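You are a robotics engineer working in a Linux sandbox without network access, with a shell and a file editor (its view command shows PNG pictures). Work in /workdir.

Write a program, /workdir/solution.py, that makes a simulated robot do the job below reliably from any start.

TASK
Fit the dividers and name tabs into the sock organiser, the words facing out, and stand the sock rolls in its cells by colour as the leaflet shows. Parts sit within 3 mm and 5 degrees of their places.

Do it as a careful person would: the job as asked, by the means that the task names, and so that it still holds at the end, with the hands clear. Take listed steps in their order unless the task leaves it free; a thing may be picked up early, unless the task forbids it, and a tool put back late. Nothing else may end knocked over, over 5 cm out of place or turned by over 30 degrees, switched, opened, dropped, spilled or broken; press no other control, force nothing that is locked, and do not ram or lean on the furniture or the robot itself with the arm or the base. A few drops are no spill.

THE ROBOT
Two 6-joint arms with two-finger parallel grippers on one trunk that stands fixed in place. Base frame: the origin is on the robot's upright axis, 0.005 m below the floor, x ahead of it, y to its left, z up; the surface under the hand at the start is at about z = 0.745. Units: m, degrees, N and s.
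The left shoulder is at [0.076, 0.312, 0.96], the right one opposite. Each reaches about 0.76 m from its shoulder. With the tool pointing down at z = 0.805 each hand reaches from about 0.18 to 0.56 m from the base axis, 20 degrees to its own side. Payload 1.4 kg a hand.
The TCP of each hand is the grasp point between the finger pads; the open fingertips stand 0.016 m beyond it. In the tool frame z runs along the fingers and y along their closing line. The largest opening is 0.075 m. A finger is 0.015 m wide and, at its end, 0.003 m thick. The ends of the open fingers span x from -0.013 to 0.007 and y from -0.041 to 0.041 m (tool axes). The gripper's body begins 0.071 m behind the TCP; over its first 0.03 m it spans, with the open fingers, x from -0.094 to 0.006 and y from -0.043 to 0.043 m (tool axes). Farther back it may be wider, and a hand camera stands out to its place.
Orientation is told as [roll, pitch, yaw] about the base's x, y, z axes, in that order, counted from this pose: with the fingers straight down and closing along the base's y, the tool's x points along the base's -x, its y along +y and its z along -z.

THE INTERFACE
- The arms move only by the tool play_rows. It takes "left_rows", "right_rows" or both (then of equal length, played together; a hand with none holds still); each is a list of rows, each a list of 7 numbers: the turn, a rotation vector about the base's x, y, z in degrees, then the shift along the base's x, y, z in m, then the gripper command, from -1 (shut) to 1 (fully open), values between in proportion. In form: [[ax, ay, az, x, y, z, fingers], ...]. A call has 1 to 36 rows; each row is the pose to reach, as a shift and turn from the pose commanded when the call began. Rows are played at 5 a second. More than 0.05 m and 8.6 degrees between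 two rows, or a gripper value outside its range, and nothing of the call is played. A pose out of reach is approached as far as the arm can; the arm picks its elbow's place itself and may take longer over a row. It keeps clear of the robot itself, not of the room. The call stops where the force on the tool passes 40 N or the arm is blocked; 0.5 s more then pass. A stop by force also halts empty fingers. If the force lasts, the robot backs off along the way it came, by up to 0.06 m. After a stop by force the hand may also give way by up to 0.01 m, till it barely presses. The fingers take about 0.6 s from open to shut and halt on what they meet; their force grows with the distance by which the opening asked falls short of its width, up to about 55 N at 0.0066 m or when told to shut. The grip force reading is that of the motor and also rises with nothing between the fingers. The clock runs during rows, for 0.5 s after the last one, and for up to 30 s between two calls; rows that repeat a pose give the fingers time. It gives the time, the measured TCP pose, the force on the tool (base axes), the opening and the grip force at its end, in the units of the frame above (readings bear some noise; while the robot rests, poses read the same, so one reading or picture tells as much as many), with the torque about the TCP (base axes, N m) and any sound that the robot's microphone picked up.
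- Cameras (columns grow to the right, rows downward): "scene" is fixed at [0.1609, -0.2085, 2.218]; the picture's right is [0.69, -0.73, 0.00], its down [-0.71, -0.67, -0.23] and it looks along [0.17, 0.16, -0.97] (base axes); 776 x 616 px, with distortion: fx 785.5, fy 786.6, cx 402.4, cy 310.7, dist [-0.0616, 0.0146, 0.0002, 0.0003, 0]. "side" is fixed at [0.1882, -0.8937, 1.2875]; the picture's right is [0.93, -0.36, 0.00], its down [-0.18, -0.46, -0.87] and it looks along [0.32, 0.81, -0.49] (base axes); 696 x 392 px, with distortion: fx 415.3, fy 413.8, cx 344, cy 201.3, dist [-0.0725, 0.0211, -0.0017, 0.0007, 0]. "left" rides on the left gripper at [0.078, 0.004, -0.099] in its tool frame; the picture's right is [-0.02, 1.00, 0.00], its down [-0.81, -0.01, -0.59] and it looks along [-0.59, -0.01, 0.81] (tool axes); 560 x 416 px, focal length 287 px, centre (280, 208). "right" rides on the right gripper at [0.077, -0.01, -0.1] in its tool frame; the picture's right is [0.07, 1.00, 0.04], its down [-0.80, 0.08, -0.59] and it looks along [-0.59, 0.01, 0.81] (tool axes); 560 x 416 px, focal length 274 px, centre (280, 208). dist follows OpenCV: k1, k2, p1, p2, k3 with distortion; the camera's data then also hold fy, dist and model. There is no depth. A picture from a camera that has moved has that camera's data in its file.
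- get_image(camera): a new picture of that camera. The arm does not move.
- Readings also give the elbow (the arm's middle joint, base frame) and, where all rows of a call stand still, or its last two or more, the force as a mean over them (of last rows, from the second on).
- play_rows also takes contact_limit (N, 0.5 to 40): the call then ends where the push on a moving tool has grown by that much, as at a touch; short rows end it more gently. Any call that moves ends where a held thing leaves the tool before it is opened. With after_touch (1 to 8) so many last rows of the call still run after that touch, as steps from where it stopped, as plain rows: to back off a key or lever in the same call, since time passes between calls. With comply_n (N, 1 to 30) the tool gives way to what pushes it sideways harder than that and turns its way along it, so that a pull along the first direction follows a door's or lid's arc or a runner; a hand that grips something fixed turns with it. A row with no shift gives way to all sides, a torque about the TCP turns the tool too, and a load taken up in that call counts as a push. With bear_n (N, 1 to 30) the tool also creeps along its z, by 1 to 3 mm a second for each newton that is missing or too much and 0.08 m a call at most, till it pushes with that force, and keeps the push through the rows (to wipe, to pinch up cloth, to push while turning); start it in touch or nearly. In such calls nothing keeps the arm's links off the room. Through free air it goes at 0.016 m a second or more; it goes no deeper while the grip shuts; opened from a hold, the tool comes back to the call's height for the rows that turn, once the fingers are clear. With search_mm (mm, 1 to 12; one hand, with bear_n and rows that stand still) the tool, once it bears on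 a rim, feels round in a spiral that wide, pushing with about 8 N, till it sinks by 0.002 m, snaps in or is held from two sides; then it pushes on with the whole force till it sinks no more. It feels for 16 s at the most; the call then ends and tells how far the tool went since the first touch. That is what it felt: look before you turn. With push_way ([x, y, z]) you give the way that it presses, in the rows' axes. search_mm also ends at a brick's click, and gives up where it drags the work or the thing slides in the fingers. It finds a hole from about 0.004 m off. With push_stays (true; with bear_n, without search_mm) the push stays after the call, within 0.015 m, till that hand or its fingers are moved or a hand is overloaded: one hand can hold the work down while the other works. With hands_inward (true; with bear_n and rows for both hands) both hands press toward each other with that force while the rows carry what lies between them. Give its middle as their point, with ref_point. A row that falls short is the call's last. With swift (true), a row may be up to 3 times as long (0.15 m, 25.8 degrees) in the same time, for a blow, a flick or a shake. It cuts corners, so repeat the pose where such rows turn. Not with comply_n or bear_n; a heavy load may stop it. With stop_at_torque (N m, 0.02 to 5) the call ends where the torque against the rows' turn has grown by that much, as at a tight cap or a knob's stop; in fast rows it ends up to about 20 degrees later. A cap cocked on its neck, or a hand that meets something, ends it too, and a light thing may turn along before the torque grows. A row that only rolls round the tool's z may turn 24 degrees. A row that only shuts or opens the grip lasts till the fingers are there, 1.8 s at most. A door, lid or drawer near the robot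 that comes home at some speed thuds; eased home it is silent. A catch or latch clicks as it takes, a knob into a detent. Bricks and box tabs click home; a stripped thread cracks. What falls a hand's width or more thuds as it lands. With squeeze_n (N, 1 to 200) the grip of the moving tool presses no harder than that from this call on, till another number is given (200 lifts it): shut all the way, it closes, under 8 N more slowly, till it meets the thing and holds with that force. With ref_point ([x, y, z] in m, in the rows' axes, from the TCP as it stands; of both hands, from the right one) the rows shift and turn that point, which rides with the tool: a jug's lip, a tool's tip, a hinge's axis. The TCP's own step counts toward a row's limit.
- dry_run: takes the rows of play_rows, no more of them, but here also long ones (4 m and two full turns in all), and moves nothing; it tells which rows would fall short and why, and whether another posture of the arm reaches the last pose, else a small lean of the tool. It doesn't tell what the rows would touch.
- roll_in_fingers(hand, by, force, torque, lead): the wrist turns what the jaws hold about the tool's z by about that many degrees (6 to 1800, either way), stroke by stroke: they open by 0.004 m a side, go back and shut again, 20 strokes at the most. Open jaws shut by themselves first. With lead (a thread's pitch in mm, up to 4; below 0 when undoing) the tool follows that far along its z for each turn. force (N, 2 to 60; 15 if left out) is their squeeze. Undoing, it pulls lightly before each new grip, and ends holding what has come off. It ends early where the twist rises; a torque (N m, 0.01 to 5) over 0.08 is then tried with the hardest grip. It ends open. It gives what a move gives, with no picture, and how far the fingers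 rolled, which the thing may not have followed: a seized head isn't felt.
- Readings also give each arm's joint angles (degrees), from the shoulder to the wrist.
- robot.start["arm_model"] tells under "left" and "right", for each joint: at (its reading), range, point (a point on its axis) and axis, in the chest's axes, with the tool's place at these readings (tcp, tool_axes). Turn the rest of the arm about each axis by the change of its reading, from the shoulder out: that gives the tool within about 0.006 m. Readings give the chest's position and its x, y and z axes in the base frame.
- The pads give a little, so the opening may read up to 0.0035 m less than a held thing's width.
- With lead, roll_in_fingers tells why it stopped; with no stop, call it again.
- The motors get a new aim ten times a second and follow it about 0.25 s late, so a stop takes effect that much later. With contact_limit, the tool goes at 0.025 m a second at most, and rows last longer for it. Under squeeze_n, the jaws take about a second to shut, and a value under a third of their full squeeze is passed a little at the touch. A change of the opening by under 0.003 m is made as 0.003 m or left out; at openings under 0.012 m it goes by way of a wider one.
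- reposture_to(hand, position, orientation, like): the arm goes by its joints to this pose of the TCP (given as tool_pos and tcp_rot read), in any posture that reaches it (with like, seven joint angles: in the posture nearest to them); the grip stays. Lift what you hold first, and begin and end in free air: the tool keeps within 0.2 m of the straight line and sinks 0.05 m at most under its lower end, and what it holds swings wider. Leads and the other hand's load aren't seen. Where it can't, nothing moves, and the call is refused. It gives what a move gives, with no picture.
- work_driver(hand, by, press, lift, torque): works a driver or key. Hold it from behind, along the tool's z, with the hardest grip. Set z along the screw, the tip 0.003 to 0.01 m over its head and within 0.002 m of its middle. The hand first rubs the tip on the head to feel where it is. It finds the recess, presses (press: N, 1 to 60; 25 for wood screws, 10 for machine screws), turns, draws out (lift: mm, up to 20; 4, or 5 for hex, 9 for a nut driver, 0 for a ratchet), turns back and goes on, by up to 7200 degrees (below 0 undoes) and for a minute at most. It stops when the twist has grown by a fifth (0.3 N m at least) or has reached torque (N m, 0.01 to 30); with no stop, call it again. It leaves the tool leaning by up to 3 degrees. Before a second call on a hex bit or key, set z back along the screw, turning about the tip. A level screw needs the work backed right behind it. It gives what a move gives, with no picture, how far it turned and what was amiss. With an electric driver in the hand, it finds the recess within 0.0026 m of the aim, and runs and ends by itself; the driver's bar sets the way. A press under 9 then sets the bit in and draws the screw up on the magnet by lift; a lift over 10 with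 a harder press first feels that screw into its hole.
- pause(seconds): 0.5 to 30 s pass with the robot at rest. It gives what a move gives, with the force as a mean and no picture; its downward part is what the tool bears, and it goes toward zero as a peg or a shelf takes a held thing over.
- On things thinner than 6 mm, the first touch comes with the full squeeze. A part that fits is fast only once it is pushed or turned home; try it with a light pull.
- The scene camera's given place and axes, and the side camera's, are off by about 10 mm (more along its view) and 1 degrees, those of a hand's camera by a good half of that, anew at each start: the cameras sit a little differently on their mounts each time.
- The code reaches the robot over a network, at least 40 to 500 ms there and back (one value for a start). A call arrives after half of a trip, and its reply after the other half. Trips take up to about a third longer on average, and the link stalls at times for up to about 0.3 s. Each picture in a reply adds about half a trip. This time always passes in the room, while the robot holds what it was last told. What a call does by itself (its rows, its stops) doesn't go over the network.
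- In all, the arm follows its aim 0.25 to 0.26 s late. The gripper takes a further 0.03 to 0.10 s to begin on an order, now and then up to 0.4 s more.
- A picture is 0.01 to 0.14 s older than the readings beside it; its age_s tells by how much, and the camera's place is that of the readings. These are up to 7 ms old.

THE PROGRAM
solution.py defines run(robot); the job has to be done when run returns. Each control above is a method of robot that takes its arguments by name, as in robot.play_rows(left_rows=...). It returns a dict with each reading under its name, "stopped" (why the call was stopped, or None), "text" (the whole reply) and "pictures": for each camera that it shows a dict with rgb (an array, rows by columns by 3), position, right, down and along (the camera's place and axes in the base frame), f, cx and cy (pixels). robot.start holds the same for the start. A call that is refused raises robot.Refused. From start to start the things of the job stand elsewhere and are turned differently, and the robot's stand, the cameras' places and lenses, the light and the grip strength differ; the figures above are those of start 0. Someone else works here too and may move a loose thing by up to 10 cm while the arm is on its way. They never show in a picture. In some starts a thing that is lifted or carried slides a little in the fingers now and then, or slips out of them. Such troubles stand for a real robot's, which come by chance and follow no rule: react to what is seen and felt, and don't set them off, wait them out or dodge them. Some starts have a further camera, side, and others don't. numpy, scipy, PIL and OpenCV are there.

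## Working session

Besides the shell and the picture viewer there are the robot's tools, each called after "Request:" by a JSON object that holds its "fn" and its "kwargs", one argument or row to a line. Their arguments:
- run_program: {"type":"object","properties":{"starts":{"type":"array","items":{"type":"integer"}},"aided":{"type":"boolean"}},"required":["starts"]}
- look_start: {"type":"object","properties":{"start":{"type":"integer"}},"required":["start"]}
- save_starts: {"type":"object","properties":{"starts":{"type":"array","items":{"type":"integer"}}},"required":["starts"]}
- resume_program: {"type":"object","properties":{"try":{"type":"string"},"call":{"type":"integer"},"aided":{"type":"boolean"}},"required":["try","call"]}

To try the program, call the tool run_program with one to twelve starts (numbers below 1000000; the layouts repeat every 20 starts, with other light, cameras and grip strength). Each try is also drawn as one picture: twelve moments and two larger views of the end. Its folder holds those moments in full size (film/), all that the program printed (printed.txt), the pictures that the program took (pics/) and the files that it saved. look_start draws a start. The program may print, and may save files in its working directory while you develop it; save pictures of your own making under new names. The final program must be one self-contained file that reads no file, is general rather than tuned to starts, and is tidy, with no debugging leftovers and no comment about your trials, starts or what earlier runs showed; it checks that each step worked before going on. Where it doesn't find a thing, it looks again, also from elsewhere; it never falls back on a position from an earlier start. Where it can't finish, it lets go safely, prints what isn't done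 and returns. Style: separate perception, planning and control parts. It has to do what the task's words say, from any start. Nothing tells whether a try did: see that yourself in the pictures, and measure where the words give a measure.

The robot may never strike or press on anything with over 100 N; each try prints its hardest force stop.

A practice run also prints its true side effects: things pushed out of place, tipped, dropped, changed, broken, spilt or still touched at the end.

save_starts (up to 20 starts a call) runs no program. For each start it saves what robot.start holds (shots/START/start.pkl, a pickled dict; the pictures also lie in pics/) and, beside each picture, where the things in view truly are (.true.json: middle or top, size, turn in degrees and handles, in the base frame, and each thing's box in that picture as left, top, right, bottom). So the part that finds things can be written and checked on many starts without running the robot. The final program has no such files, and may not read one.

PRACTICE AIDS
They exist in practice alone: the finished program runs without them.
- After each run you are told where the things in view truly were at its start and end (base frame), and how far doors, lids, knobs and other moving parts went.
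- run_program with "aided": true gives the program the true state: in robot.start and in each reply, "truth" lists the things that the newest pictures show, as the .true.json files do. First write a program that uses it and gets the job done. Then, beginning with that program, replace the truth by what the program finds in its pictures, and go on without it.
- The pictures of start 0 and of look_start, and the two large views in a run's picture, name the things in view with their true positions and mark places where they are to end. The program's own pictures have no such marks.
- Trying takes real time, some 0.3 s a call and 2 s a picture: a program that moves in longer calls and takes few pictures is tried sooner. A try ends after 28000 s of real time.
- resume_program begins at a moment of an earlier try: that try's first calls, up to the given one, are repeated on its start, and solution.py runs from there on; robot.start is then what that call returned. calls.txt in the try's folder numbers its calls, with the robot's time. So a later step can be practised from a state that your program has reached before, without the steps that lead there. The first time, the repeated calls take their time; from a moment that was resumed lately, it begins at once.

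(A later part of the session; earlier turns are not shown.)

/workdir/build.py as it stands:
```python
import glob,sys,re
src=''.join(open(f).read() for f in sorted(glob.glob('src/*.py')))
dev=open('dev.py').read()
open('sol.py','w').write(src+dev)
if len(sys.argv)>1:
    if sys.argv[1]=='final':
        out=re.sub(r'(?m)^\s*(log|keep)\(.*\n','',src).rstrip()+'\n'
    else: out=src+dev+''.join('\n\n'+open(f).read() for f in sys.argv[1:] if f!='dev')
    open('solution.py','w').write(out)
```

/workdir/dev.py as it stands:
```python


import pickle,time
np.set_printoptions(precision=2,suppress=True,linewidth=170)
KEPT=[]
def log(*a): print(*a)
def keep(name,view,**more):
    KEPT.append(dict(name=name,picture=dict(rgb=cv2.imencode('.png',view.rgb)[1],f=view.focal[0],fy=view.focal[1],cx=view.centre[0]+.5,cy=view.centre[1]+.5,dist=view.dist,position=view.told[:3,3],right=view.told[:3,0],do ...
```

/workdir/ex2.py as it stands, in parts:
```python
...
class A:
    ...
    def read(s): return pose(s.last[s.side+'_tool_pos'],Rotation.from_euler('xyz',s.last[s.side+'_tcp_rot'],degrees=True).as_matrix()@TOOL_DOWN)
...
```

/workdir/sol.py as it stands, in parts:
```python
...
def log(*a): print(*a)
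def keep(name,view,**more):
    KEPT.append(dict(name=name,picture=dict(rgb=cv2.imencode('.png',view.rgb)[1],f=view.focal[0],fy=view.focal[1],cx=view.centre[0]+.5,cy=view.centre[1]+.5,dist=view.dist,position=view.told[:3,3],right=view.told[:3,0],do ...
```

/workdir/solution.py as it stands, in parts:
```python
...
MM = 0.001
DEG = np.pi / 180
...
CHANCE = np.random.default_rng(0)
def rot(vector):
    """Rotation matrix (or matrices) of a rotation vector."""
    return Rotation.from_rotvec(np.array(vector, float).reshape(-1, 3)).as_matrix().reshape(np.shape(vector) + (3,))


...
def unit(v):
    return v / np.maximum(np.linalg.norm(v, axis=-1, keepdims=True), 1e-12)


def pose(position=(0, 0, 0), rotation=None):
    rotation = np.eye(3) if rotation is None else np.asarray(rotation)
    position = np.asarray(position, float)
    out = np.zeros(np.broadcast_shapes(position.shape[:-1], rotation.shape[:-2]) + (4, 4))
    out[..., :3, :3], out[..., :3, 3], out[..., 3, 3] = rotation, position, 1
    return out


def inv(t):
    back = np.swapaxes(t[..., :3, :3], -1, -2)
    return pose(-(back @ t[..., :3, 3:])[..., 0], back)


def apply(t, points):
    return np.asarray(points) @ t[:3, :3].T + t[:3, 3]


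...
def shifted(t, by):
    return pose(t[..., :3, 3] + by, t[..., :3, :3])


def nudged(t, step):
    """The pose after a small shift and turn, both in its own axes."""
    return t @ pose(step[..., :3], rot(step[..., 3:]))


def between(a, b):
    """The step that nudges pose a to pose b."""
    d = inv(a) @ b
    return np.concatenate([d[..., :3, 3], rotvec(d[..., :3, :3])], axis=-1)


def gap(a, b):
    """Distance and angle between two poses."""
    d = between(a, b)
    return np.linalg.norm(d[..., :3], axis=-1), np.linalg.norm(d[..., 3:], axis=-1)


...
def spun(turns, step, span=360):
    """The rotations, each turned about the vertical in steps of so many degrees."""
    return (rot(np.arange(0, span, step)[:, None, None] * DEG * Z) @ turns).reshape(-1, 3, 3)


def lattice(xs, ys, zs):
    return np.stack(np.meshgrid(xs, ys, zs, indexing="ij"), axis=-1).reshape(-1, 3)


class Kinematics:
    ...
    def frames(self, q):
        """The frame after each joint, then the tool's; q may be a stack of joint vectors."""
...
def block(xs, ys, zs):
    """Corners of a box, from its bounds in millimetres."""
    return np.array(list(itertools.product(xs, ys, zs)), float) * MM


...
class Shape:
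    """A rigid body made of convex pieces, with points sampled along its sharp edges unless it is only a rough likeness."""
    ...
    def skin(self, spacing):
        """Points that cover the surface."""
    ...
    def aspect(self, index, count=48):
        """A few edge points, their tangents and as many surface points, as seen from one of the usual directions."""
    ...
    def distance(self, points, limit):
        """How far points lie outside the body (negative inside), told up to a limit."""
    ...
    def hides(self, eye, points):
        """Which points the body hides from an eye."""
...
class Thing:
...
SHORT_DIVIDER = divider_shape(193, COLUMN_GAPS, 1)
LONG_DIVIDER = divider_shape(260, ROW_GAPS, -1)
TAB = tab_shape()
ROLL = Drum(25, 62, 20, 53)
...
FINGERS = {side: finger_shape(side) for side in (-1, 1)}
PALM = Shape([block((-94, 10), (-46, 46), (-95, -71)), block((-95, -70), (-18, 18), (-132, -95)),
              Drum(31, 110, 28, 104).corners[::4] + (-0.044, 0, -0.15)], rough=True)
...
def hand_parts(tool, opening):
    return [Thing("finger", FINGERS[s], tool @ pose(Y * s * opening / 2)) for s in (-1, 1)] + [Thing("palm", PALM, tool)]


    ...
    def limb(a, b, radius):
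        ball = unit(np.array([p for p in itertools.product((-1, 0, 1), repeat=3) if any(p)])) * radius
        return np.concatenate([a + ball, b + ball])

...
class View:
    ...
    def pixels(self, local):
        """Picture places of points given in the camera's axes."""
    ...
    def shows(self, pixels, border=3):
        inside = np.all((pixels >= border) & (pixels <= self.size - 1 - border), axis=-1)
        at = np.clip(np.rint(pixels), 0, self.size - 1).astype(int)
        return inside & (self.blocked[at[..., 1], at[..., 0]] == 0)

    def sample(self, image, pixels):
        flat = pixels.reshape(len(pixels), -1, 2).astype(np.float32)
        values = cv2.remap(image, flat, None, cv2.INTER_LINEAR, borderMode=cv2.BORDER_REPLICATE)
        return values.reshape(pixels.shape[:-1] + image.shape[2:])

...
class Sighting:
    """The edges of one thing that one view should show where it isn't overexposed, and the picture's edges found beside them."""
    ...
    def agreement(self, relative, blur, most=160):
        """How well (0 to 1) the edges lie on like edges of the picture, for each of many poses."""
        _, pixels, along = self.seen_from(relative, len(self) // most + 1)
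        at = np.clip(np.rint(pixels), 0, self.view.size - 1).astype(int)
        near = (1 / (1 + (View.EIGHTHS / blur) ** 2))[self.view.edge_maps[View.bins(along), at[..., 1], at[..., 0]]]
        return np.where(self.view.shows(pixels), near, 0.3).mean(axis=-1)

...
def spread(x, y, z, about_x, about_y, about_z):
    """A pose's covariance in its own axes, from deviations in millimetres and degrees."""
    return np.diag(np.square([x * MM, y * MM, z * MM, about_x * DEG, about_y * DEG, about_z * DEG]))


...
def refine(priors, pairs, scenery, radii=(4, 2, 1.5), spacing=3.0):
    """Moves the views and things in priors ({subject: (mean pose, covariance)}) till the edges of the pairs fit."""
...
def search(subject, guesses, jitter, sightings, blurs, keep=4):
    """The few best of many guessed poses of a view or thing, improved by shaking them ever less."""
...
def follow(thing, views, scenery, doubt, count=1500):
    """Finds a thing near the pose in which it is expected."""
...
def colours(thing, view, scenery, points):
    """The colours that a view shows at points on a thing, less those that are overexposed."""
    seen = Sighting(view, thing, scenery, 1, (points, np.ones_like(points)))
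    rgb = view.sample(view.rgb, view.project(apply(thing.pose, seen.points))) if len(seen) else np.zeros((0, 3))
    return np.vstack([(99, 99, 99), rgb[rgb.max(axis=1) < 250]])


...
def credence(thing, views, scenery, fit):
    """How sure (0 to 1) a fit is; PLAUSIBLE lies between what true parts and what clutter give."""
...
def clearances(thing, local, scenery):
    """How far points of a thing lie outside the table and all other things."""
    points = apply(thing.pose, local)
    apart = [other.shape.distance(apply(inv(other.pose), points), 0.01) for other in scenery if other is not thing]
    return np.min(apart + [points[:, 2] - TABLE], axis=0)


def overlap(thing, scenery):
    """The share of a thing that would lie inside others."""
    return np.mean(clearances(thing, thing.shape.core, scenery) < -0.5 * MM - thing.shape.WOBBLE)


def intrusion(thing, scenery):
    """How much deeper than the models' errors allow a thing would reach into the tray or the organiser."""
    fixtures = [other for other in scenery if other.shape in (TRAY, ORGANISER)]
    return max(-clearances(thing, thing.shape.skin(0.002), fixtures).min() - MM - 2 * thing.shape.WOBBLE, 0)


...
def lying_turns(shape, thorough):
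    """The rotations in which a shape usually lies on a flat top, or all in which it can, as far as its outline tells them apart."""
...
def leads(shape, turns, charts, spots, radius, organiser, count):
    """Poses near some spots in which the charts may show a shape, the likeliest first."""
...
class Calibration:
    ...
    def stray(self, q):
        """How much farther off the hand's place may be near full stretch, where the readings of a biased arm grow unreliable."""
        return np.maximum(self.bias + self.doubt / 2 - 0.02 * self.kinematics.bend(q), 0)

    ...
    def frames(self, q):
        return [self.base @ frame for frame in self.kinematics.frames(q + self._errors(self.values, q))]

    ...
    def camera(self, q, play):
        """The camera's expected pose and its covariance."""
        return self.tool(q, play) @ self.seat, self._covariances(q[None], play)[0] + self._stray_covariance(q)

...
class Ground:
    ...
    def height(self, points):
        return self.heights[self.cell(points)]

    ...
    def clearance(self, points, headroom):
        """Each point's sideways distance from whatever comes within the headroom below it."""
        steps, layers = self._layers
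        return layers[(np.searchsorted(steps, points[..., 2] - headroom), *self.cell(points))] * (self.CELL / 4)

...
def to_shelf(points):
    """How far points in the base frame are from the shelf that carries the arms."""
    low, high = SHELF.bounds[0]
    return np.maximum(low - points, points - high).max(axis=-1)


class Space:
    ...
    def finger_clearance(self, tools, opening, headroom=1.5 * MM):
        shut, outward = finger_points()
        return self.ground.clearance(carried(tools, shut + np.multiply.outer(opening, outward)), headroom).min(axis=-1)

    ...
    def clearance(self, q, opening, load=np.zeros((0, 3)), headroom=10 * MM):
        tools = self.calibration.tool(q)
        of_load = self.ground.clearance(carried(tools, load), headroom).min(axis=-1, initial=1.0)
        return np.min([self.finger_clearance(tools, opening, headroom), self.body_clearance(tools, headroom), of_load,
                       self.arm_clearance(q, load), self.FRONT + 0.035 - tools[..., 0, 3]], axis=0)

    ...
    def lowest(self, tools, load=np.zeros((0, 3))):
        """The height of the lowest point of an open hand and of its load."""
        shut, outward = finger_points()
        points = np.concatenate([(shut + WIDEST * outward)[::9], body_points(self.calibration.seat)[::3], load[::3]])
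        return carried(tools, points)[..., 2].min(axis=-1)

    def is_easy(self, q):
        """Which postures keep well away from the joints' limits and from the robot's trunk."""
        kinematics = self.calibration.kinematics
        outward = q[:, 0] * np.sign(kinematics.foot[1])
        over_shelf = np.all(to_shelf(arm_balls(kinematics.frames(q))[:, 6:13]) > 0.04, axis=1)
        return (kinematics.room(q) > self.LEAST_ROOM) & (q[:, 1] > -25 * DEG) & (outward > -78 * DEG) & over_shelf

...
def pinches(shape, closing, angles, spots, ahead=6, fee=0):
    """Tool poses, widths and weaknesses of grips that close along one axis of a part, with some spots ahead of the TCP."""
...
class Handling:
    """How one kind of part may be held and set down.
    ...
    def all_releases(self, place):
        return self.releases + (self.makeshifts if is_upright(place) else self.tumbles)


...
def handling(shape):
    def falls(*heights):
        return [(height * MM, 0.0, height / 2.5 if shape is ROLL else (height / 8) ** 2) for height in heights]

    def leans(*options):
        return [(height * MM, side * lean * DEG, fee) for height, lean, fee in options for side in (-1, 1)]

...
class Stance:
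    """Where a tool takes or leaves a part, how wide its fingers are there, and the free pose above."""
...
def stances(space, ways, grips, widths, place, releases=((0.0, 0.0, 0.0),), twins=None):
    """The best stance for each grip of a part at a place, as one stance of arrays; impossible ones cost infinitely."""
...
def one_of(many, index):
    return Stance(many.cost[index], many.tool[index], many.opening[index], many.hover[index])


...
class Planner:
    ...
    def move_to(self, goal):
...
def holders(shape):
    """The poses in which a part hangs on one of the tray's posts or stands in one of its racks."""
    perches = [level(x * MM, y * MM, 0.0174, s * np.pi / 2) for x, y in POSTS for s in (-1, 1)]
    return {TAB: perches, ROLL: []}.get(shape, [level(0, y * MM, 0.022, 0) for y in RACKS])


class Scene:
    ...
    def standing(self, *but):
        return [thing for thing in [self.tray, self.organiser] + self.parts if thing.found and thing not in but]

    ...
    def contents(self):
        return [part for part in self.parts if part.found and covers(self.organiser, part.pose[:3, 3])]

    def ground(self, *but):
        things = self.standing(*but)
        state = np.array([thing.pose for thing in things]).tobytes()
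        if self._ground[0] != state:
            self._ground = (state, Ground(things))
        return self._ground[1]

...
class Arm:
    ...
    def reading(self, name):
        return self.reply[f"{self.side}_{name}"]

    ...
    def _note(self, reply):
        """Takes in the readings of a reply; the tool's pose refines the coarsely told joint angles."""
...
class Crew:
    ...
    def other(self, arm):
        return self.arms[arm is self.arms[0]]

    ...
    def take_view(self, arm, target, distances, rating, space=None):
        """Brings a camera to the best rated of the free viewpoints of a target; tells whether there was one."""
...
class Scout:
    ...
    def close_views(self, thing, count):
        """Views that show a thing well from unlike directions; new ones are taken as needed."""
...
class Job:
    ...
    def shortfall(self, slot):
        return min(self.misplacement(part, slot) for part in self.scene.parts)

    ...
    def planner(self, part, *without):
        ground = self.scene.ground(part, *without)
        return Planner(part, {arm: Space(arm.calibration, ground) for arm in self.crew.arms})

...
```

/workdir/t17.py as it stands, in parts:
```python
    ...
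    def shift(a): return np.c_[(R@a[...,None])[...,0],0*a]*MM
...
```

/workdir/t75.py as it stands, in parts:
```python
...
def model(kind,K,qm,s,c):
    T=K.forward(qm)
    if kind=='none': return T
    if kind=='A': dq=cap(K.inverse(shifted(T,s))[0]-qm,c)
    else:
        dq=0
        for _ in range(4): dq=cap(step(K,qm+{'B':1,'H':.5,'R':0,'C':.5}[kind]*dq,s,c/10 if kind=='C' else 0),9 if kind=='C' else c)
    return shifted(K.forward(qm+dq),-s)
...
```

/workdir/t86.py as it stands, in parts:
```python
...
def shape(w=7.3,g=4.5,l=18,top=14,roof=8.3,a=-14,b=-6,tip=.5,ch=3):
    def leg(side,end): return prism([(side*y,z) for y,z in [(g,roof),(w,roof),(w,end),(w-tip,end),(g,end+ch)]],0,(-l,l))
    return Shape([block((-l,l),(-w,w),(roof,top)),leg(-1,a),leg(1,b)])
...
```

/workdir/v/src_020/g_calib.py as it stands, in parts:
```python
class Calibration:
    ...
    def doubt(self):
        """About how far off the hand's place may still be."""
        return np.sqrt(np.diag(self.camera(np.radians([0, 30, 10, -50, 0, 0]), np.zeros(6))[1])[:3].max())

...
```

```bash
cd /workdir && cp -r src v/src_025 && cp solution.py v/final_025.py && cat > longs.py <<'E'
import tokenize,io,glob,sys
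for f in sorted(glob.glob('src/*.py')):
    s=open(f).read(); L=s.split('\n'); a=None
    for t in tokenize.generate_tokens(io.StringIO(s).readline):
        if t.type in (tokenize.NL,tokenize.COMMENT,tokenize.INDENT,tokenize.DEDENT): continue
        if a is None: a=t.start[0]
        if t.type==tokenize.NEWLINE:
            b=t.start[0]; seg=L[a-1:b]
            if any(len(x)>120 for x in seg) and not seg[0].strip().startswith(('log(','keep(')):
                print(f'#{f[4:-3]}:{a}-{b}'); print('\n'.join(seg))
            a=None
E
python3 longs.py
```

```text
#b_kin:13-13
        for point, axis, nominal, turn in zip(points, axes, self.AXES, self.SQUARE - np.radians(model["at"])[self.READ]):
#c_shape:12-12
    """A rigid body made of convex pieces, with points sampled along its sharp edges unless it is only a rough likeness."""
#c_shape:76-76
        return np.concatenate([rng.dirichlet(np.full(len(piece), 2 / len(piece)), 100) @ piece for piece in self.pieces])
#c_shape:135-135
        return np.concatenate([self.points] + lines), np.concatenate([self.tangents, np.tile(Z, (2 * len(self.side), 1))])
#d_models:16-16
        pieces += [block((s * 158.4, s * 165), (-430, 430), (-5, 4.6)), block((-158.4, 158.4), (s * 423.5, s * 430), (-5, 4.6))]
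#d_models:24-24
        pieces += [block((s * 131.5, s * 139.5), (-106, 106), (0, 52)), block((-131.5, 131.5), (s * 98, s * 106), (0, 52))]
#d_models:85-85
    rings = np.array([[(x, side * y, z) for x in (back, front) for y in (0, thick)] for z, back, front, thick in sections])
#d_models:98-98
    return [Thing("finger", FINGERS[s], tool @ pose(Y * s * opening / 2)) for s in (-1, 1)] + [Thing("palm", PALM, tool)]
#d_models:108-110
    limbs = [limb(at[0] - 0.05 * Z, at[1], 0.05), limb(at[1], at[2], 0.05), limb(at[2], apply(frames[2], (0.06, 0, 0.06)), 0.05),
             limb(apply(frames[2], (0.06, 0, 0.06)), at[3], 0.042), limb(at[3], apply(frames[3], (0.07, 0, -0.074)), 0.048),
             limb(apply(frames[6], (-0.03, 0, -0.13)), camera[:3, 3], 0.007)]
#e_fit:71-71
        ratio = np.log((cv2.GaussianBlur(self.rgb, (0, 0), 0.7) + np.float32(12)) / (cv2.medianBlur(self.rgb, 75) + np.float32(12)))
#e_fit:85-85
        return np.array([cv2.convertScaleAbs(cv2.distanceTransform(mask.astype(np.uint8), cv2.DIST_L2, 3), alpha=8) for mask in others])
#e_fit:93-93
    """The edges of one thing that one view should show where it isn't overexposed, and the picture's edges found beside them."""
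#e_fit:107-107
                behind = np.all((pixels[index] > extent.min(axis=0) - 2) & (pixels[index] < extent.max(axis=0) + 2), axis=1)
#e_fit:197-197
        """For choosing among poses of one thing. The points of one view err together, so they count by the root of their number."""
#e_fit:239-240
        return sum((len(s) * s.agreement(inv(poses) @ s.thing.pose if s.view is subject else inv(s.view.pose) @ poses,
                                         blur, 1 + 200 * len(s) // total) for s in sightings), np.zeros(poses.shape[:-2]))
#e_fit:256-259
    """A view's evidence for unknown things, laid out on a level plane, where sliding a shape over the table is a mere shift.

    Its layers tell the nearness of unexplained edges for each direction, and lastly how oddly coloured each spot is.
    """
#e_fit:269-269
        shown, miss = view.shows(pixels), 8 * np.maximum(np.float32(2 * MM * view.focal[0]) / np.maximum(spots[..., 2], 0.1), 1.2)
#e_fit:271-271
        layers = itertools.chain((near - 0.7 * (cv2.blur(near, (27, 27)) - 0.2) for near in nearness), [view.sample(view.oddness, pixels)])
#e_fit:272-272
        self.layers = np.array([np.where(shown, cv2.convertScaleAbs(np.maximum(layer, 0), alpha=255), np.uint8(90)) for layer in layers])
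#e_fit:285-285
        return (np.rint(np.clip((spots - self.CORNER) / self.CELL, 0, self.CELLS - 1)) @ (self.CELLS[1], 1)).astype(np.int32)
#e_fit:290-290
        aspects = np.array([shape.aspect(int(index)) for index in ((self.eye - centre) @ turns @ Shape.OUTLOOKS.T).argmax(axis=1)])
#f_find:14-14
    for place in search(usual, places, spread(3, 3, 8, 0.1, 0.1, 0.5), [Sighting(view, usual, [], 4)], (4, 2.5, 1.5), 8):
#f_find:23-23
    """The pose in which an overview shows the tray or the organiser; one far from the expected has to fit clearly better."""
#f_find:26-27
    fits = {near: refine({near: (thing.pose, spread(0.5, 0.5, 0.01, 0.001, 0.001, 0.2))}, [(view, near)], others, (4, 2.5, 1.5)),
            far: follow(far, [view], others, spread(50, 50, 0.01, 0.001, 0.001, 1.6 / thing.shape.radius), 40000)}
#f_find:36-36
        return refine({view: (expected, 4 * covariance)}, [(view, thing) for thing in landmarks], scenery, (4, 2.5, 1.5, 1), 4), view.pose
#f_find:57-57
    guesses = search(thing, nudged(expected, steps), jitter, [Sighting(view, thing, scenery) for view in views], (5, 3, 1.5), 3)
#f_find:77-77
    """A thing's colour, judged against the tray's, as a complex number: its angle is the hue, its length the saturation."""
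#f_find:79-80
    rgb = np.concatenate([colours(thing, view, scenery, thing.shape.skin(0.002)) / np.median(colours(tray, view, scenery, floor), axis=0)
                          for view in views])
#f_find:105-105
    """How far a thing may be from its expected pose: ever wider covariances, each of which has to fit better by the margin."""
#f_find:116-119
    """Follows a thing within a doubt, which holds in level axes or in those of the tool that has it; gives the credence.

    A wider step is tried unless the credence is enough. Poses that reach into the tray or the organiser count less.
    """
#f_find:125-125
        results.append((fit.rank(margin * step + intrusion(thing, scenery) / 0.01), credence(thing, views, scenery, fit), thing.pose))
#f_find:160-160
    return 3 * overlap(thing, scenery) + max(clearances(thing, thing.shape.skin(0.004), scenery).min() - 3 * MM, 0) / 0.03
#f_find:164-164
    """The rotations in which a shape usually lies on a flat top, or all in which it can, as far as its outline tells them apart."""
#f_find:170-170
    return np.concatenate([spun(upright, 1.5, 180), spun(flat, 2)]) if thorough else rot(np.arange(-15, 16)[:, None] * DEG * Z)
#f_find:189-189
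        scores[shape.distance(apply(inv(lead), poses[:, :3, 3]), 0.03) < 6 * MM + 0.25 * np.ptp(shape.corners[:, 1])] = 0
#f_find:194-194
    """Fits a shape, or the other divider's, to a lead in close views, whichever way it lies; gives the thing and its credence."""
#g_calib:11-14
    DOUBT = np.r_[np.array([16, 14, 14]) * MM, np.array([0.2, 0.35, 1.2]) * DEG,
                  np.array([4, 4, 9]) * MM, np.array([0.4, 0.4, 0.4]) * DEG,
                  np.array([0.1, 0.35, 0.4, 2.4, 1.3, 2.6]) * DEG, np.array([0.01, 0.02, 0.02, 0.2, 0.2, 0.01]) * DEG,
                  np.array([0.04, 0.02, 0.02, 0.02, 0.02, 0.04]) * DEG, np.tile([0.02, 0.09, 0.04, 0.1, 0.03, 0.04], 2) * DEG]
#g_calib:44-44
        """How much farther off the hand's place may be near full stretch, where the readings of a biased arm grow unreliable."""
#h_space:72-72
    hand = np.array([(-50, 0, -150), (55, 0, -110), (-70, 25, -75), (-70, -25, -75), (-10, 25, -35), (-10, -25, -35)]) * MM
#h_space:106-106
        around = [self.ground.clearance(points, headroom + 5 * MM), to_shelf(by_base) - 6 * MM, to_stem - 6 * MM, to_front]
#h_space:142-142
        """What it costs that the straight way between two postures is tight or low; less is asked near the route's ends."""
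#h_space:147-147
        wanted = np.minimum((self.lowest(ends, load)[:, None] + aside - 0.01).min(axis=0), self.cruise + 0.035 * (len(load) > 0))
#h_space:151-151
        return 6 * max(1 - safety, 0) + 100 * max((wanted - self.lowest(tools, load)).max(), 0) if safety > 0.3 else np.inf
#h_space:156-156
        raises = np.radians([(0, -up, fold, (up - fold) / 2, 0, 0) for up, fold in ((4, 0), (8, 0), (4, -10), (14, 2), (25, 10))])
#h_space:159-159
        q = np.concatenate([lifted[room > 0], *raised, aloft, np.linspace(start, goal, 30) + CHANCE.normal(size=(30, 6)) * 15 * DEG])
#h_space:163-163
        """Joint vectors that lead freely to the goal, or None. Links between waypoints are checked only as they are needed."""
#h_space:189-189
        cameras = pose(target - turns[:, :, 2] * CHANCE.uniform(*distances, (count, 1)), turns @ rot(-CHANCE.uniform(14, 22, (count, 1)) * DEG * X))
#h_space:192-192
        usable = (room > 2 * self.LEAST_ROOM) & self.is_easy(q) & (abs(q[:, 4]) < 55 * DEG) & (self.calibration.stray(q) < MM)
#i_plan:6-6
    """Tool poses, widths and weaknesses of grips that close along one axis of a part, with some spots ahead of the TCP."""
#i_plan:23-30
    """How one kind of part may be held and set down.

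    twins: the turns that leave it looking the same; rests: the rotations in which it lies still on a flat top;
    lift: how far it has to rise to be free; releases: the heights and leans from which it may be let go, with their costs;
    makeshifts: further ones, for where those won't do; tumbles: yet more, from which it falls onto its side;
    probes: how far (mm) along and across it to aim aside if it is held up.
    A grip across the part's narrowest way lines it up best, so the others cost more for its last move.
    """
#i_plan:58-58
        seen_aslant, seen_end_on = pinches(ROLL, Y, np.r_[-90:-69:10, -65:-29:5, -20:11:10], spots), pinches(ROLL, Y, [20, 30, 40], spots, fee=0.6)
#i_plan:59-60
        return Handling([seen_aslant, seen_end_on], spun(rot([0 * X, np.pi * X]), 10),
                        np.concatenate([upright, spun(rot(X * np.pi / 2), 45, 180)]), 0.072, falls(0, 3), falls(6, 9, 13, 18), 20)
#i_plan:63-63
        by_ends = [pinches(TAB, s * X, angles, lattice([0], [-4, -2, -0.7, 0.7, 2, 4], [2, 5, 7, 9]), 16) for s in (-1, 1)]
#i_plan:64-64
        by_ridge = [pinches(TAB, s * X, np.arange(-45, 46, 5), lattice([0], [-2, 2], [10.5, 11.5, 12.5, 13.5]), 16, 2) for s in (-1, 1)]
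#i_plan:71-72
    return Handling(by_depth, spun(upright, 180), upright[:0], 0.052, falls(0) + leans((28, 4, 5), (28, 7, 6.5)), falls(5, 10, 15), 200,
                    [(1.4, 0), (-1.4, 0), (0, 1.2), (0, -1.2), (2.8, 0), (-2.8, 0)])
#i_plan:97-97
    tools = shifted(place @ pose(rotation=rot(X * leans)), heights * Z) @ (ways.twins if twins is None else twins)[:, None] @ grips
#i_plan:112-112
        slack = np.array([np.minimum(space.finger_clearance(lane, wide).min(axis=0), (wide - openings[some]) / 2) for wide in choices])
#i_plan:128-128
    return Stance(*(values.reshape((-1, len(grips)) + values.shape[3:])[best] for values in (costs, tools, openings, hovers)))
#i_plan:136-136
    """Free poses in which a part can wait: on the tray's posts or in its racks, and on some well spread, roomy spots."""
#i_plan:139-139
    places = [place for place in places if np.all(ground.height(apply(place, skin * 1.2)) == bare.height(apply(place, skin * 1.2)))]
#i_plan:141-141
    room, apart = ground.clearance(spots, -MM) - np.linalg.norm(shape.corners[:, :2], axis=1).max(), np.full(len(spots), 0.2)
#i_plan:176-176
        of_arms = [stances(space, self.ways, self.ways.grips, self.ways.widths, place, *releases) for space in self.spaces.values()]
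#j_goal:1-1
STOCK = {"short divider": (0, -0.22, 0), "long divider": (0, -0.3, 0), "name tab": (0, -0.41, 0), "sock roll": (0.05, 0.3, 0)}
#j_goal:67-67
        """Takes in a sighting of the organiser, which carries its contents along. A small shift has to be seen several times."""
#j_goal:85-85
        """Counts those of the parts as missing that some close views show gone from their places outside the organiser; gives them."""
#k_arm:66-66
        fine = np.linalg.solve(change.T @ change + 0.3 * np.eye(6), change.T @ (between(tools[0], self.read_tool) / scale))
#k_arm:101-102
            self._note(self.robot.reposture_to(hand=self.side, position=list(self.reading("tool_pos")),
                                               orientation=list(self.reading("tcp_rot")), like=list(self.reading("joint angles"))))
#k_arm:135-135
        """Goes straight back up to a free pose, or as far toward it as the arm reaches, also if a stop breaks the way."""
#l_crew:93-93
        """A located picture from a hand's camera; the arm's calibration learns from it. A doubtful one is checked by an overview."""
#l_crew:126-127
        refine({view: (expected, 4 * covariance), scene.organiser: (before, spread(0.7, 0.7, 0.01, 0.001, 0.001, 0.25))},
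               [(view, scene.tray), (view, scene.organiser)], scene.standing(), (3, 1.5), 4)
#l_crew:149-149
        """Learns an arm's true geometry from unlike views of the tray; the first is taken with the tool pointing down."""
#l_scout:18-18
                if framed and np.linalg.norm(ray) < 0.3 + thing.shape.radius and np.all(rays @ unit(ray) < np.cos(25 * DEG)):
#l_scout:26-26
            return 0.5 * np.minimum(unit(toward)[:, 2], 0.75) - (unit(toward) @ rays.T).max(axis=1, initial=0.4) - np.linalg.norm(toward, axis=1)
#l_scout:51-51
        likely = [*leads(shape, lying_turns(shape, thorough), charts, spots, radius, scene.organiser, len(wanted) + 5), *holders(shape)]
#l_scout:53-53
            if len(found) < len(wanted) and overlap(Thing("", shape, lead), scene.standing(scene.tray, scene.organiser) + list(found)) < 0.3:
#l_scout:54-54
                views, scenery = self.close_views(Thing("", shape, lead), count) + [self.overview], scene.standing() + list(found)
#m_move:36-36
        target, points, hand = points.mean(axis=0), points[::len(points) // 30 + 1], hand_parts(stance.hover, self.move.width)
#m_move:40-41
            seen = [1 - np.any([h.shape.hides(apply(inv(h.pose), eye), apply(inv(h.pose), points)) for h in hand], axis=0).mean()
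                    for eye in eyes]
#m_move:45-45
        if not any(self.crew.take_view(self.watcher, target, distances, rating, space) for distances in ((0.22, 0.42), (0.3, 0.48))):
#m_move:57-57
        """Looks at the part from above; gives the stance for taking it where it now lies, as this arm reckons places."""
#m_move:143-145
        near, free = (one_of(stances(self.crew.space(arm), ways, inv(arm.held)[None], np.array([self.move.width]), place,
                                     ways.all_releases(place), twins), 0)
                      for twins in (ways.twins[turns == turns.min()], ways.twins))
#m_move:156-156
        """Brings the part over a place, aims till a further look agrees, and sets it down; if it is held up, a little aside."""
#n_job:21-21
        angle = np.arccos(min(abs(off[2, 2]), 1)) if part.shape is ROLL else gap(handling(part.shape).twins, off)[1].min()
#n_job:49-49
        """Parts and moves (or None) that lead toward filling a slot, the most useful first; none while a lost part may lie there."""
#n_job:64-64
            if other is not part and gap(part.pose, other.pose)[0] < 0.15 and self.planner(part, other).move_to(goal.pose):
#n_job:68-68
        """Brings a part to a slot, and again if it doesn't sit well; less is asked each time that it was set down there."""
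#n_job:104-104
        """The leaflet's order. Among the tabs, those that hang on posts go first, so that the others can be regripped there."""
#n_job:132-132
        return shape is SHORT_DIVIDER and any(self.shortfall(slot) < 3 for slot in self.slots if slot.shape is LONG_DIVIDER)
```

```bash
cd /workdir && cat > wraps.txt <<'E'
#b_kin:13-13
        turns = self.SQUARE - np.radians(model["at"])[self.READ]
        for point, axis, nominal, turn in zip(points, axes, self.AXES, turns):
#c_shape:12-12
    """A rigid body of convex pieces, with points sampled along its sharp edges unless it is only a rough likeness."""
#c_shape:76-76
        return np.concatenate([rng.dirichlet(np.full(len(piece), 2 / len(piece)), 100) @ piece
                               for piece in self.pieces])
#c_shape:135-135
        return (np.concatenate([self.points] + lines),
                np.concatenate([self.tangents, np.tile(Z, (2 * len(self.side), 1))]))
#d_models:16-16
        pieces += [block((s * 158.4, s * 165), (-430, 430), (-5, 4.6)),
                   block((-158.4, 158.4), (s * 423.5, s * 430), (-5, 4.6))]
#d_models:24-24
        pieces += [block((s * 131.5, s * 139.5), (-106, 106), (0, 52)),
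                   block((-131.5, 131.5), (s * 98, s * 106), (0, 52))]
#d_models:85-85
    rings = np.array([[(x, side * y, z) for x in (back, front) for y in (0, thick)]
                      for z, back, front, thick in sections])
#d_models:98-98
    fingers = [Thing("finger", FINGERS[s], tool @ pose(Y * s * opening / 2)) for s in (-1, 1)]
    return fingers + [Thing("palm", PALM, tool)]
#d_models:108-110
    limbs = [limb(at[0] - 0.05 * Z, at[1], 0.05),
             limb(at[1], at[2], 0.05),
             limb(at[2], apply(frames[2], (0.06, 0, 0.06)), 0.05),
             limb(apply(frames[2], (0.06, 0, 0.06)), at[3], 0.042),
             limb(at[3], apply(frames[3], (0.07, 0, -0.074)), 0.048),
             limb(apply(frames[6], (-0.03, 0, -0.13)), camera[:3, 3], 0.007)]
#e_fit:71-71
        ratio = np.log((cv2.GaussianBlur(self.rgb, (0, 0), 0.7) + np.float32(12))
                       / (cv2.medianBlur(self.rgb, 75) + np.float32(12)))
#e_fit:85-85
        return np.array([cv2.convertScaleAbs(cv2.distanceTransform(mask.astype(np.uint8), cv2.DIST_L2, 3), alpha=8)
                         for mask in others])
#e_fit:93-93
    """The edges of one thing that one view should show where it isn't overexposed, and the edges found beside them."""
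#e_fit:107-107
                behind = np.all((pixels[index] > extent.min(axis=0) - 2)
                                & (pixels[index] < extent.max(axis=0) + 2), axis=1)
#e_fit:197-197
        """For choosing among poses of one thing. A view's points err together: the root of their number counts."""
#e_fit:239-240
        return sum((len(s) * s.agreement(inv(poses) @ s.thing.pose if s.view is subject else inv(s.view.pose) @ poses,
                                         blur, 1 + 200 * len(s) // total)
                    for s in sightings), np.zeros(poses.shape[:-2]))
#e_fit:256-259
    """A view's evidence for unknown things, on a level plane, where sliding a shape over the table is a mere shift.

    Its layers tell the nearness of unexplained edges for each direction, and lastly how oddly coloured each spot is.
    """
#e_fit:269-269
        shown = view.shows(pixels)
        miss = 8 * np.maximum(np.float32(2 * MM * view.focal[0]) / np.maximum(spots[..., 2], 0.1), 1.2)
#e_fit:271-271
        layers = itertools.chain((near - 0.7 * (cv2.blur(near, (27, 27)) - 0.2) for near in nearness),
                                 [view.sample(view.oddness, pixels)])
#e_fit:272-272
        self.layers = np.array([np.where(shown, cv2.convertScaleAbs(np.maximum(layer, 0), alpha=255), np.uint8(90))
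                                for layer in layers])
#e_fit:285-285
        cells = np.rint(np.clip((spots - self.CORNER) / self.CELL, 0, self.CELLS - 1))
        return (cells @ (self.CELLS[1], 1)).astype(np.int32)
#e_fit:290-290
        outlooks = ((self.eye - centre) @ turns @ Shape.OUTLOOKS.T).argmax(axis=1)
        aspects = np.array([shape.aspect(int(index)) for index in outlooks])
#f_find:14-14
    sightings = [Sighting(view, usual, [], 4)]
    for place in search(usual, places, spread(3, 3, 8, 0.1, 0.1, 0.5), sightings, (4, 2.5, 1.5), 8):
#f_find:23-23
    """The pose in which an overview shows the tray or the organiser; an unexpected one has to fit clearly better."""
#f_find:26-27
    fits = {near: refine({near: (thing.pose, spread(0.5, 0.5, 0.01, 0.001, 0.001, 0.2))},
                         [(view, near)], others, (4, 2.5, 1.5)),
            far: follow(far, [view], others, spread(50, 50, 0.01, 0.001, 0.001, 1.6 / thing.shape.radius), 40000)}
#f_find:36-36
        pairs = [(view, thing) for thing in landmarks]
        return refine({view: (expected, 4 * covariance)}, pairs, scenery, (4, 2.5, 1.5, 1), 4), view.pose
#f_find:57-57
    guesses = search(thing, nudged(expected, steps), jitter,
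                     [Sighting(view, thing, scenery) for view in views], (5, 3, 1.5), 3)
#f_find:77-77
    """A thing's colour, judged against the tray's, as a complex number: hue is its angle, saturation its length."""
#f_find:79-80
    rgb = np.concatenate([colours(thing, view, scenery, thing.shape.skin(0.002))
                          / np.median(colours(tray, view, scenery, floor), axis=0) for view in views])
#f_find:105-105
    """How far a thing may be from its expected pose: ever wider covariances; each has to fit better by the margin."""
#f_find:116-119
    """Follows a thing within a doubt, given in level axes or in those of the tool that has it; gives the credence.

    A wider step is tried unless the credence is enough. Poses that reach into the tray or the organiser count less.
    """
#f_find:125-125
        rank = fit.rank(margin * step + intrusion(thing, scenery) / 0.01)
        results.append((rank, credence(thing, views, scenery, fit), thing.pose))
#f_find:160-160
    return (3 * overlap(thing, scenery)
            + max(clearances(thing, thing.shape.skin(0.004), scenery).min() - 3 * MM, 0) / 0.03)
#f_find:164-164
    """The rotations in which a shape usually lies on a flat top, or all in which it can, as far as outlines differ."""
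#f_find:170-170
    if thorough:
        return np.concatenate([spun(upright, 1.5, 180), spun(flat, 2)])
    return rot(np.arange(-15, 16)[:, None] * DEG * Z)
#f_find:189-189
        apart = shape.distance(apply(inv(lead), poses[:, :3, 3]), 0.03)
        scores[apart < 6 * MM + 0.25 * np.ptp(shape.corners[:, 1])] = 0
#f_find:194-194
    """Fits a shape, or the other divider's, to a lead in close views, however it lies; gives it with its credence."""
#g_calib:11-14
    DOUBT = np.r_[np.array([16, 14, 14]) * MM, np.array([0.2, 0.35, 1.2]) * DEG,
                  np.array([4, 4, 9]) * MM, np.array([0.4, 0.4, 0.4]) * DEG,
                  np.array([0.1, 0.35, 0.4, 2.4, 1.3, 2.6]) * DEG,
                  np.array([0.01, 0.02, 0.02, 0.2, 0.2, 0.01]) * DEG,
                  np.array([0.04, 0.02, 0.02, 0.02, 0.02, 0.04]) * DEG,
                  np.tile([0.02, 0.09, 0.04, 0.1, 0.03, 0.04], 2) * DEG]
#g_calib:44-44
        """How much farther off the hand may be near full stretch, where a biased arm's readings grow unreliable."""
#h_space:72-72
    hand = np.array([(-50, 0, -150), (55, 0, -110), (-70, 25, -75), (-70, -25, -75),
                     (-10, 25, -35), (-10, -25, -35)]) * MM
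#h_space:106-106
        around = [self.ground.clearance(points, headroom + 5 * MM),
                  to_shelf(by_base) - 6 * MM, to_stem - 6 * MM, to_front]
#h_space:142-142
        """The cost of a tight or low straight way between two postures; less is asked near the route's ends."""
#h_space:147-147
        wanted = np.minimum((self.lowest(ends, load)[:, None] + aside - 0.01).min(axis=0),
                            self.cruise + 0.035 * (len(load) > 0))
#h_space:151-151
        return (6 * max(1 - safety, 0) + 100 * max((wanted - self.lowest(tools, load)).max(), 0)
                if safety > 0.3 else np.inf)
#h_space:156-156
        raises = np.radians([(0, -up, fold, (up - fold) / 2, 0, 0)
                             for up, fold in ((4, 0), (8, 0), (4, -10), (14, 2), (25, 10))])
#h_space:159-159
        astray = np.linspace(start, goal, 30) + CHANCE.normal(size=(30, 6)) * 15 * DEG
        q = np.concatenate([lifted[room > 0], *raised, aloft, astray])
#h_space:163-163
        """Joint vectors that lead freely to the goal, or None. Links between waypoints are checked only when needed."""
#h_space:189-189
        cameras = pose(target - turns[:, :, 2] * CHANCE.uniform(*distances, (count, 1)),
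                       turns @ rot(-CHANCE.uniform(14, 22, (count, 1)) * DEG * X))
#h_space:192-192
        usable = ((room > 2 * self.LEAST_ROOM) & self.is_easy(q) & (abs(q[:, 4]) < 55 * DEG)
                  & (self.calibration.stray(q) < MM))
#i_plan:6-6
    """Tool poses, widths and weaknesses of grips that close along one axis of a part, with spots ahead of the TCP."""
#i_plan:23-30
    """How one kind of part may be held and set down.

    twins: the turns that leave it looking the same
    rests: the rotations in which it lies still on a flat top
    lift: how far it has to rise to be free
    releases: the heights and leans from which it may be let go, with their costs
    makeshifts: further releases, for where those won't do
    tumbles: yet more, from which it falls onto its side
    probes: how far (mm) along and across it to aim aside if it is held up

    A grip across the part's narrowest way lines it up best, so the others cost more for its last move.
    """
#i_plan:58-58
        seen_aslant = pinches(ROLL, Y, np.r_[-90:-69:10, -65:-29:5, -20:11:10], spots)
        seen_end_on = pinches(ROLL, Y, [20, 30, 40], spots, fee=0.6)
#i_plan:59-60
        return Handling([seen_aslant, seen_end_on], spun(rot([0 * X, np.pi * X]), 10),
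                        np.concatenate([upright, spun(rot(X * np.pi / 2), 45, 180)]), 0.072,
                        falls(0, 3), falls(6, 9, 13, 18), 20)
#i_plan:63-63
        by_ends = [pinches(TAB, s * X, angles, lattice([0], [-4, -2, -0.7, 0.7, 2, 4], [2, 5, 7, 9]), 16)
                   for s in (-1, 1)]
#i_plan:64-64
        by_ridge = [pinches(TAB, s * X, np.arange(-45, 46, 5), lattice([0], [-2, 2], [10.5, 11.5, 12.5, 13.5]), 16, 2)
                    for s in (-1, 1)]
#i_plan:71-72
    return Handling(by_depth, spun(upright, 180), upright[:0], 0.052,
                    falls(0) + leans((28, 4, 5), (28, 7, 6.5)), falls(5, 10, 15), 200,
                    [(1.4, 0), (-1.4, 0), (0, 1.2), (0, -1.2), (2.8, 0), (-2.8, 0)])
#i_plan:97-97
    twins = ways.twins if twins is None else twins
    tools = shifted(place @ pose(rotation=rot(X * leans)), heights * Z) @ twins[:, None] @ grips
#i_plan:112-112
        slack = np.array([np.minimum(space.finger_clearance(lane, wide).min(axis=0), (wide - openings[some]) / 2)
                          for wide in choices])
#i_plan:128-128
    return Stance(*(values.reshape((-1, len(grips)) + values.shape[3:])[best]
                    for values in (costs, tools, openings, hovers)))
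#i_plan:136-136
    """Free poses in which a part can wait: on the tray's posts or in its racks, and on well spread, roomy spots."""
#i_plan:139-139
    places = [place for place in places
              if np.all(ground.height(apply(place, skin * 1.2)) == bare.height(apply(place, skin * 1.2)))]
#i_plan:141-141
    room = ground.clearance(spots, -MM) - np.linalg.norm(shape.corners[:, :2], axis=1).max()
    apart = np.full(len(spots), 0.2)
#i_plan:176-176
        of_arms = [stances(space, self.ways, self.ways.grips, self.ways.widths, place, *releases)
                   for space in self.spaces.values()]
#j_goal:1-1
STOCK = {"short divider": (0, -0.22, 0), "long divider": (0, -0.3, 0),
         "name tab": (0, -0.41, 0), "sock roll": (0.05, 0.3, 0)}
#j_goal:67-67
        """Takes in a sighting of the organiser, which carries its contents. A small shift has to be seen repeatedly."""
#j_goal:85-85
        """Gives, and counts as missing, the parts outside the organiser that close views show gone from their place."""
#k_arm:66-66
        fine = np.linalg.solve(change.T @ change + 0.3 * np.eye(6),
                               change.T @ (between(tools[0], self.read_tool) / scale))
#k_arm:101-102
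            self._note(self.robot.reposture_to(hand=self.side, position=list(self.reading("tool_pos")),
                                               orientation=list(self.reading("tcp_rot")),
                                               like=list(self.reading("joint angles"))))
#k_arm:135-135
        """Goes straight back up to a free pose, or as far toward it as the arm reaches, also after a stop."""
#l_crew:93-93
        """A located picture from a hand's camera, from which its calibration learns. An overview settles any doubt."""
#l_crew:126-127
        refine({view: (expected, 4 * covariance),
                scene.organiser: (before, spread(0.7, 0.7, 0.01, 0.001, 0.001, 0.25))},
               [(view, scene.tray), (view, scene.organiser)], scene.standing(), (3, 1.5), 4)
#l_crew:149-149
        """Learns an arm's true geometry from unlike views of the tray, the first with the tool pointing down."""
#l_scout:18-18
                if (framed and np.linalg.norm(ray) < 0.3 + thing.shape.radius
                        and np.all(rays @ unit(ray) < np.cos(25 * DEG))):
#l_scout:26-26
            return (0.5 * np.minimum(unit(toward)[:, 2], 0.75) - (unit(toward) @ rays.T).max(axis=1, initial=0.4)
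                    - np.linalg.norm(toward, axis=1))
#l_scout:51-51
        likely = [*leads(shape, lying_turns(shape, thorough), charts, spots, radius, scene.organiser, len(wanted) + 5),
                  *holders(shape)]
#l_scout:53-53
            if (len(found) < len(wanted) and
                    overlap(Thing("", shape, lead), scene.standing(scene.tray, scene.organiser) + list(found)) < 0.3):
#l_scout:54-54
                views = self.close_views(Thing("", shape, lead), count) + [self.overview]
                scenery = scene.standing() + list(found)
#m_move:36-36
        target, points = points.mean(axis=0), points[::len(points) // 30 + 1]
        hand = hand_parts(stance.hover, self.move.width)
#m_move:40-41
            seen = [1 - np.any([h.shape.hides(apply(inv(h.pose), eye), apply(inv(h.pose), points)) for h in hand],
                               axis=0).mean() for eye in eyes]
#m_move:45-45
        if not any(self.crew.take_view(self.watcher, target, distances, rating, space)
                   for distances in ((0.22, 0.42), (0.3, 0.48))):
#m_move:57-57
        """Looks at the part from above; gives the stance for taking it where it now lies, as this arm reckons it."""
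#m_move:143-145
        near, free = (one_of(stances(self.crew.space(arm), ways, inv(arm.held)[None], np.array([self.move.width]),
                                     place, ways.all_releases(place), twins), 0)
                      for twins in (ways.twins[turns == turns.min()], ways.twins))
#m_move:156-156
        """Brings the part over a place, aims till a further look agrees, and sets it down; if held up, a bit aside."""
#n_job:21-21
        if part.shape is ROLL:
            angle = np.arccos(min(abs(off[2, 2]), 1))
        else:
            angle = gap(handling(part.shape).twins, off)[1].min()
#n_job:49-49
        """Parts and moves (or None) that help to fill a slot, the best first; none while a lost part may lie there."""
#n_job:64-64
            if (other is not part and gap(part.pose, other.pose)[0] < 0.15
                    and self.planner(part, other).move_to(goal.pose)):
#n_job:68-68
        """Brings a part to a slot, and again if it doesn't sit well; less is asked each time it was set down there."""
#n_job:104-104
        """The leaflet's order. Tabs that hang on posts go before the other tabs, which can then be regripped there."""
#n_job:132-132
        return shape is SHORT_DIVIDER and any(self.shortfall(slot) < 3
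                                              for slot in self.slots if slot.shape is LONG_DIVIDER)
E
cat > applywraps.py <<'E'
import re,collections
t=open('wraps.txt').read()
parts=re.split(r'(?m)^#(\w+):(\d+)-(\d+)\n',t)[1:]
by=collections.defaultdict(list)
for i in range(0,len(parts),4): by[parts[i]].append((int(parts[i+1]),int(parts[i+2]),parts[i+3].rstrip('\n').split('\n')))
for f,l in by.items():
    L=open(f'v/src_025/{f}.py').read().split('\n')
    for a,b,new in sorted(l,reverse=True): L[a-1:b]=new
    open(f'src/{f}.py','w').write('\n'.join(L))
E
python3 applywraps.py && python3 longs.py; python3 build.py final; cat > astdiff.py <<'E'
import ast,difflib,sys
def norm(p):
    t=ast.parse(open(p).read())
    for n in ast.walk(t):
        if isinstance(n,(ast.FunctionDef,ast.ClassDef,ast.Module)) and ast.get_docstring(n) is not None:
            n.body=n.body[1:] or [ast.Pass()]
    return ast.unparse(t).split('\n')
print('\n'.join(difflib.unified_diff(norm(sys.argv[1]),norm(sys.argv[2]),n=0,lineterm='')))
E
python3 astdiff.py v/final_025.py solution.py | cut -c1-170
```

```text
--- 
+++ 
@@ -91 +91,2 @@
-        for point, axis, nominal, turn in zip(points, axes, self.AXES, self.SQUARE - np.radians(model['at'])[self.READ]):
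+        turns = self.SQUARE - np.radians(model['at'])[self.READ]
+        for point, axis, nominal, turn in zip(points, axes, self.AXES, turns):
@@ -341 +342,2 @@
-    return [Thing('finger', FINGERS[s], tool @ pose(Y * s * opening / 2)) for s in (-1, 1)] + [Thing('palm', PALM, tool)]
+    fingers = [Thing('finger', FINGERS[s], tool @ pose(Y * s * opening / 2)) for s in (-1, 1)]
+    return fingers + [Thing('palm', PALM, tool)]
@@ -583 +585,2 @@
-        shown, miss = (view.shows(pixels), 8 * np.maximum(np.float32(2 * MM * view.focal[0]) / np.maximum(spots[..., 2], 0.1), 1.2))
+        shown = view.shows(pixels)
+        miss = 8 * np.maximum(np.float32(2 * MM * view.focal[0]) / np.maximum(spots[..., 2], 0.1), 1.2)
@@ -599 +602,2 @@
-        return (np.rint(np.clip((spots - self.CORNER) / self.CELL, 0, self.CELLS - 1)) @ (self.CELLS[1], 1)).astype(np.int32)
+        cells = np.rint(np.clip((spots - self.CORNER) / self.CELL, 0, self.CELLS - 1))
+        return (cells @ (self.CELLS[1], 1)).astype(np.int32)
@@ -603 +607,2 @@
-        aspects = np.array([shape.aspect(int(index)) for index in ((self.eye - centre) @ turns @ Shape.OUTLOOKS.T).argmax(axis=1)])
+        outlooks = ((self.eye - centre) @ turns @ Shape.OUTLOOKS.T).argmax(axis=1)
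+        aspects = np.array([shape.aspect(int(index)) for index in outlooks])
@@ -621 +626,2 @@
-    for place in search(usual, places, spread(3, 3, 8, 0.1, 0.1, 0.5), [Sighting(view, usual, [], 4)], (4, 2.5, 1.5), 8):
+    sightings = [Sighting(view, usual, [], 4)]
+    for place in search(usual, places, spread(3, 3, 8, 0.1, 0.1, 0.5), sightings, (4, 2.5, 1.5), 8):
@@ -639 +645,2 @@
-        return (refine({view: (expected, 4 * covariance)}, [(view, thing) for thing in landmarks], scenery, (4, 2.5, 1.5, 1), 4), view.pose)
+        pairs = [(view, thing) for thing in landmarks]
+        return (refine({view: (expected, 4 * covariance)}, pairs, scenery, (4, 2.5, 1.5, 1), 4), view.pose)
@@ -705 +712,2 @@
-        results.append((fit.rank(margin * step + intrusion(thing, scenery) / 0.01), credence(thing, views, scenery, fit), thing.pose))
+        rank = fit.rank(margin * step + intrusion(thing, scenery) / 0.01)
+        results.append((rank, credence(thing, views, scenery, fit), thing.pose))
@@ -737 +745,3 @@
-    return np.concatenate([spun(upright, 1.5, 180), spun(flat, 2)]) if thorough else rot(np.arange(-15, 16)[:, None] * DEG * Z)
+    if thorough:
+        return np.concatenate([spun(upright, 1.5, 180), spun(flat, 2)])
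+    return rot(np.arange(-15, 16)[:, None] * DEG * Z)
@@ -753 +763,2 @@
-        scores[shape.distance(apply(inv(lead), poses[:, :3, 3]), 0.03) < 6 * MM + 0.25 * np.ptp(shape.corners[:, 1])] = 0
+        apart = shape.distance(apply(inv(lead), poses[:, :3, 3]), 0.03)
+        scores[apart < 6 * MM + 0.25 * np.ptp(shape.corners[:, 1])] = 0
@@ -1015 +1026,2 @@
-        q = np.concatenate([lifted[room > 0], *raised, aloft, np.linspace(start, goal, 30) + CHANCE.normal(size=(30, 6)) * 15 * DEG])
+        astray = np.linspace(start, goal, 30) + CHANCE.normal(size=(30, 6)) * 15 * DEG
+        q = np.concatenate([lifted[room > 0], *raised, aloft, astray])
@@ -1098 +1110,2 @@
-        seen_aslant, seen_end_on = (pinches(ROLL, Y, np.r_[-90:-69:10, -65:-29:5, -20:11:10], spots), pinches(ROLL, Y, [20, 30, 40], spots, fee=0.6))
+        seen_aslant = pinches(ROLL, Y, np.r_[-90:-69:10, -65:-29:5, -20:11:10], spots)
+        seen_end_on = pinches(ROLL, Y, [20, 30, 40], spots, fee=0.6)
@@ -1127 +1140,2 @@
-    tools = shifted(place @ pose(rotation=rot(X * leans)), heights * Z) @ (ways.twins if twins is None else twins)[:, None] @ grips
+    twins = ways.twins if twins is None else twins
+    tools = shifted(place @ pose(rotation=rot(X * leans)), heights * Z) @ twins[:, None] @ grips
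@@ -1163 +1177,2 @@
-    room, apart = (ground.clearance(spots, -MM) - np.linalg.norm(shape.corners[:, :2], axis=1).max(), np.full(len(spots), 0.2))
+    room = ground.clearance(spots, -MM) - np.linalg.norm(shape.corners[:, :2], axis=1).max()
+    apart = np.full(len(spots), 0.2)
@@ -1667 +1682,2 @@
-                views, scenery = (self.close_views(Thing('', shape, lead), count) + [self.overview], scene.standing() + list(found))
+                views = self.close_views(Thing('', shape, lead), count) + [self.overview]
+                scenery = scene.standing() + list(found)
@@ -1716 +1732,2 @@
-        target, points, hand = (points.mean(axis=0), points[::len(points) // 30 + 1], hand_parts(stance.hover, self.move.width))
+        target, points = (points.mean(axis=0), points[::len(points) // 30 + 1])
+        hand = hand_parts(stance.hover, self.move.width)
@@ -1886 +1903,4 @@
-        angle = np.arccos(min(abs(off[2, 2]), 1)) if part.shape is ROLL else gap(handling(part.shape).twins, off)[1].min()
+        if part.shape is ROLL:
+            angle = np.arccos(min(abs(off[2, 2]), 1))
+        else:
+            angle = gap(handling(part.shape).twins, off)[1].min()
```

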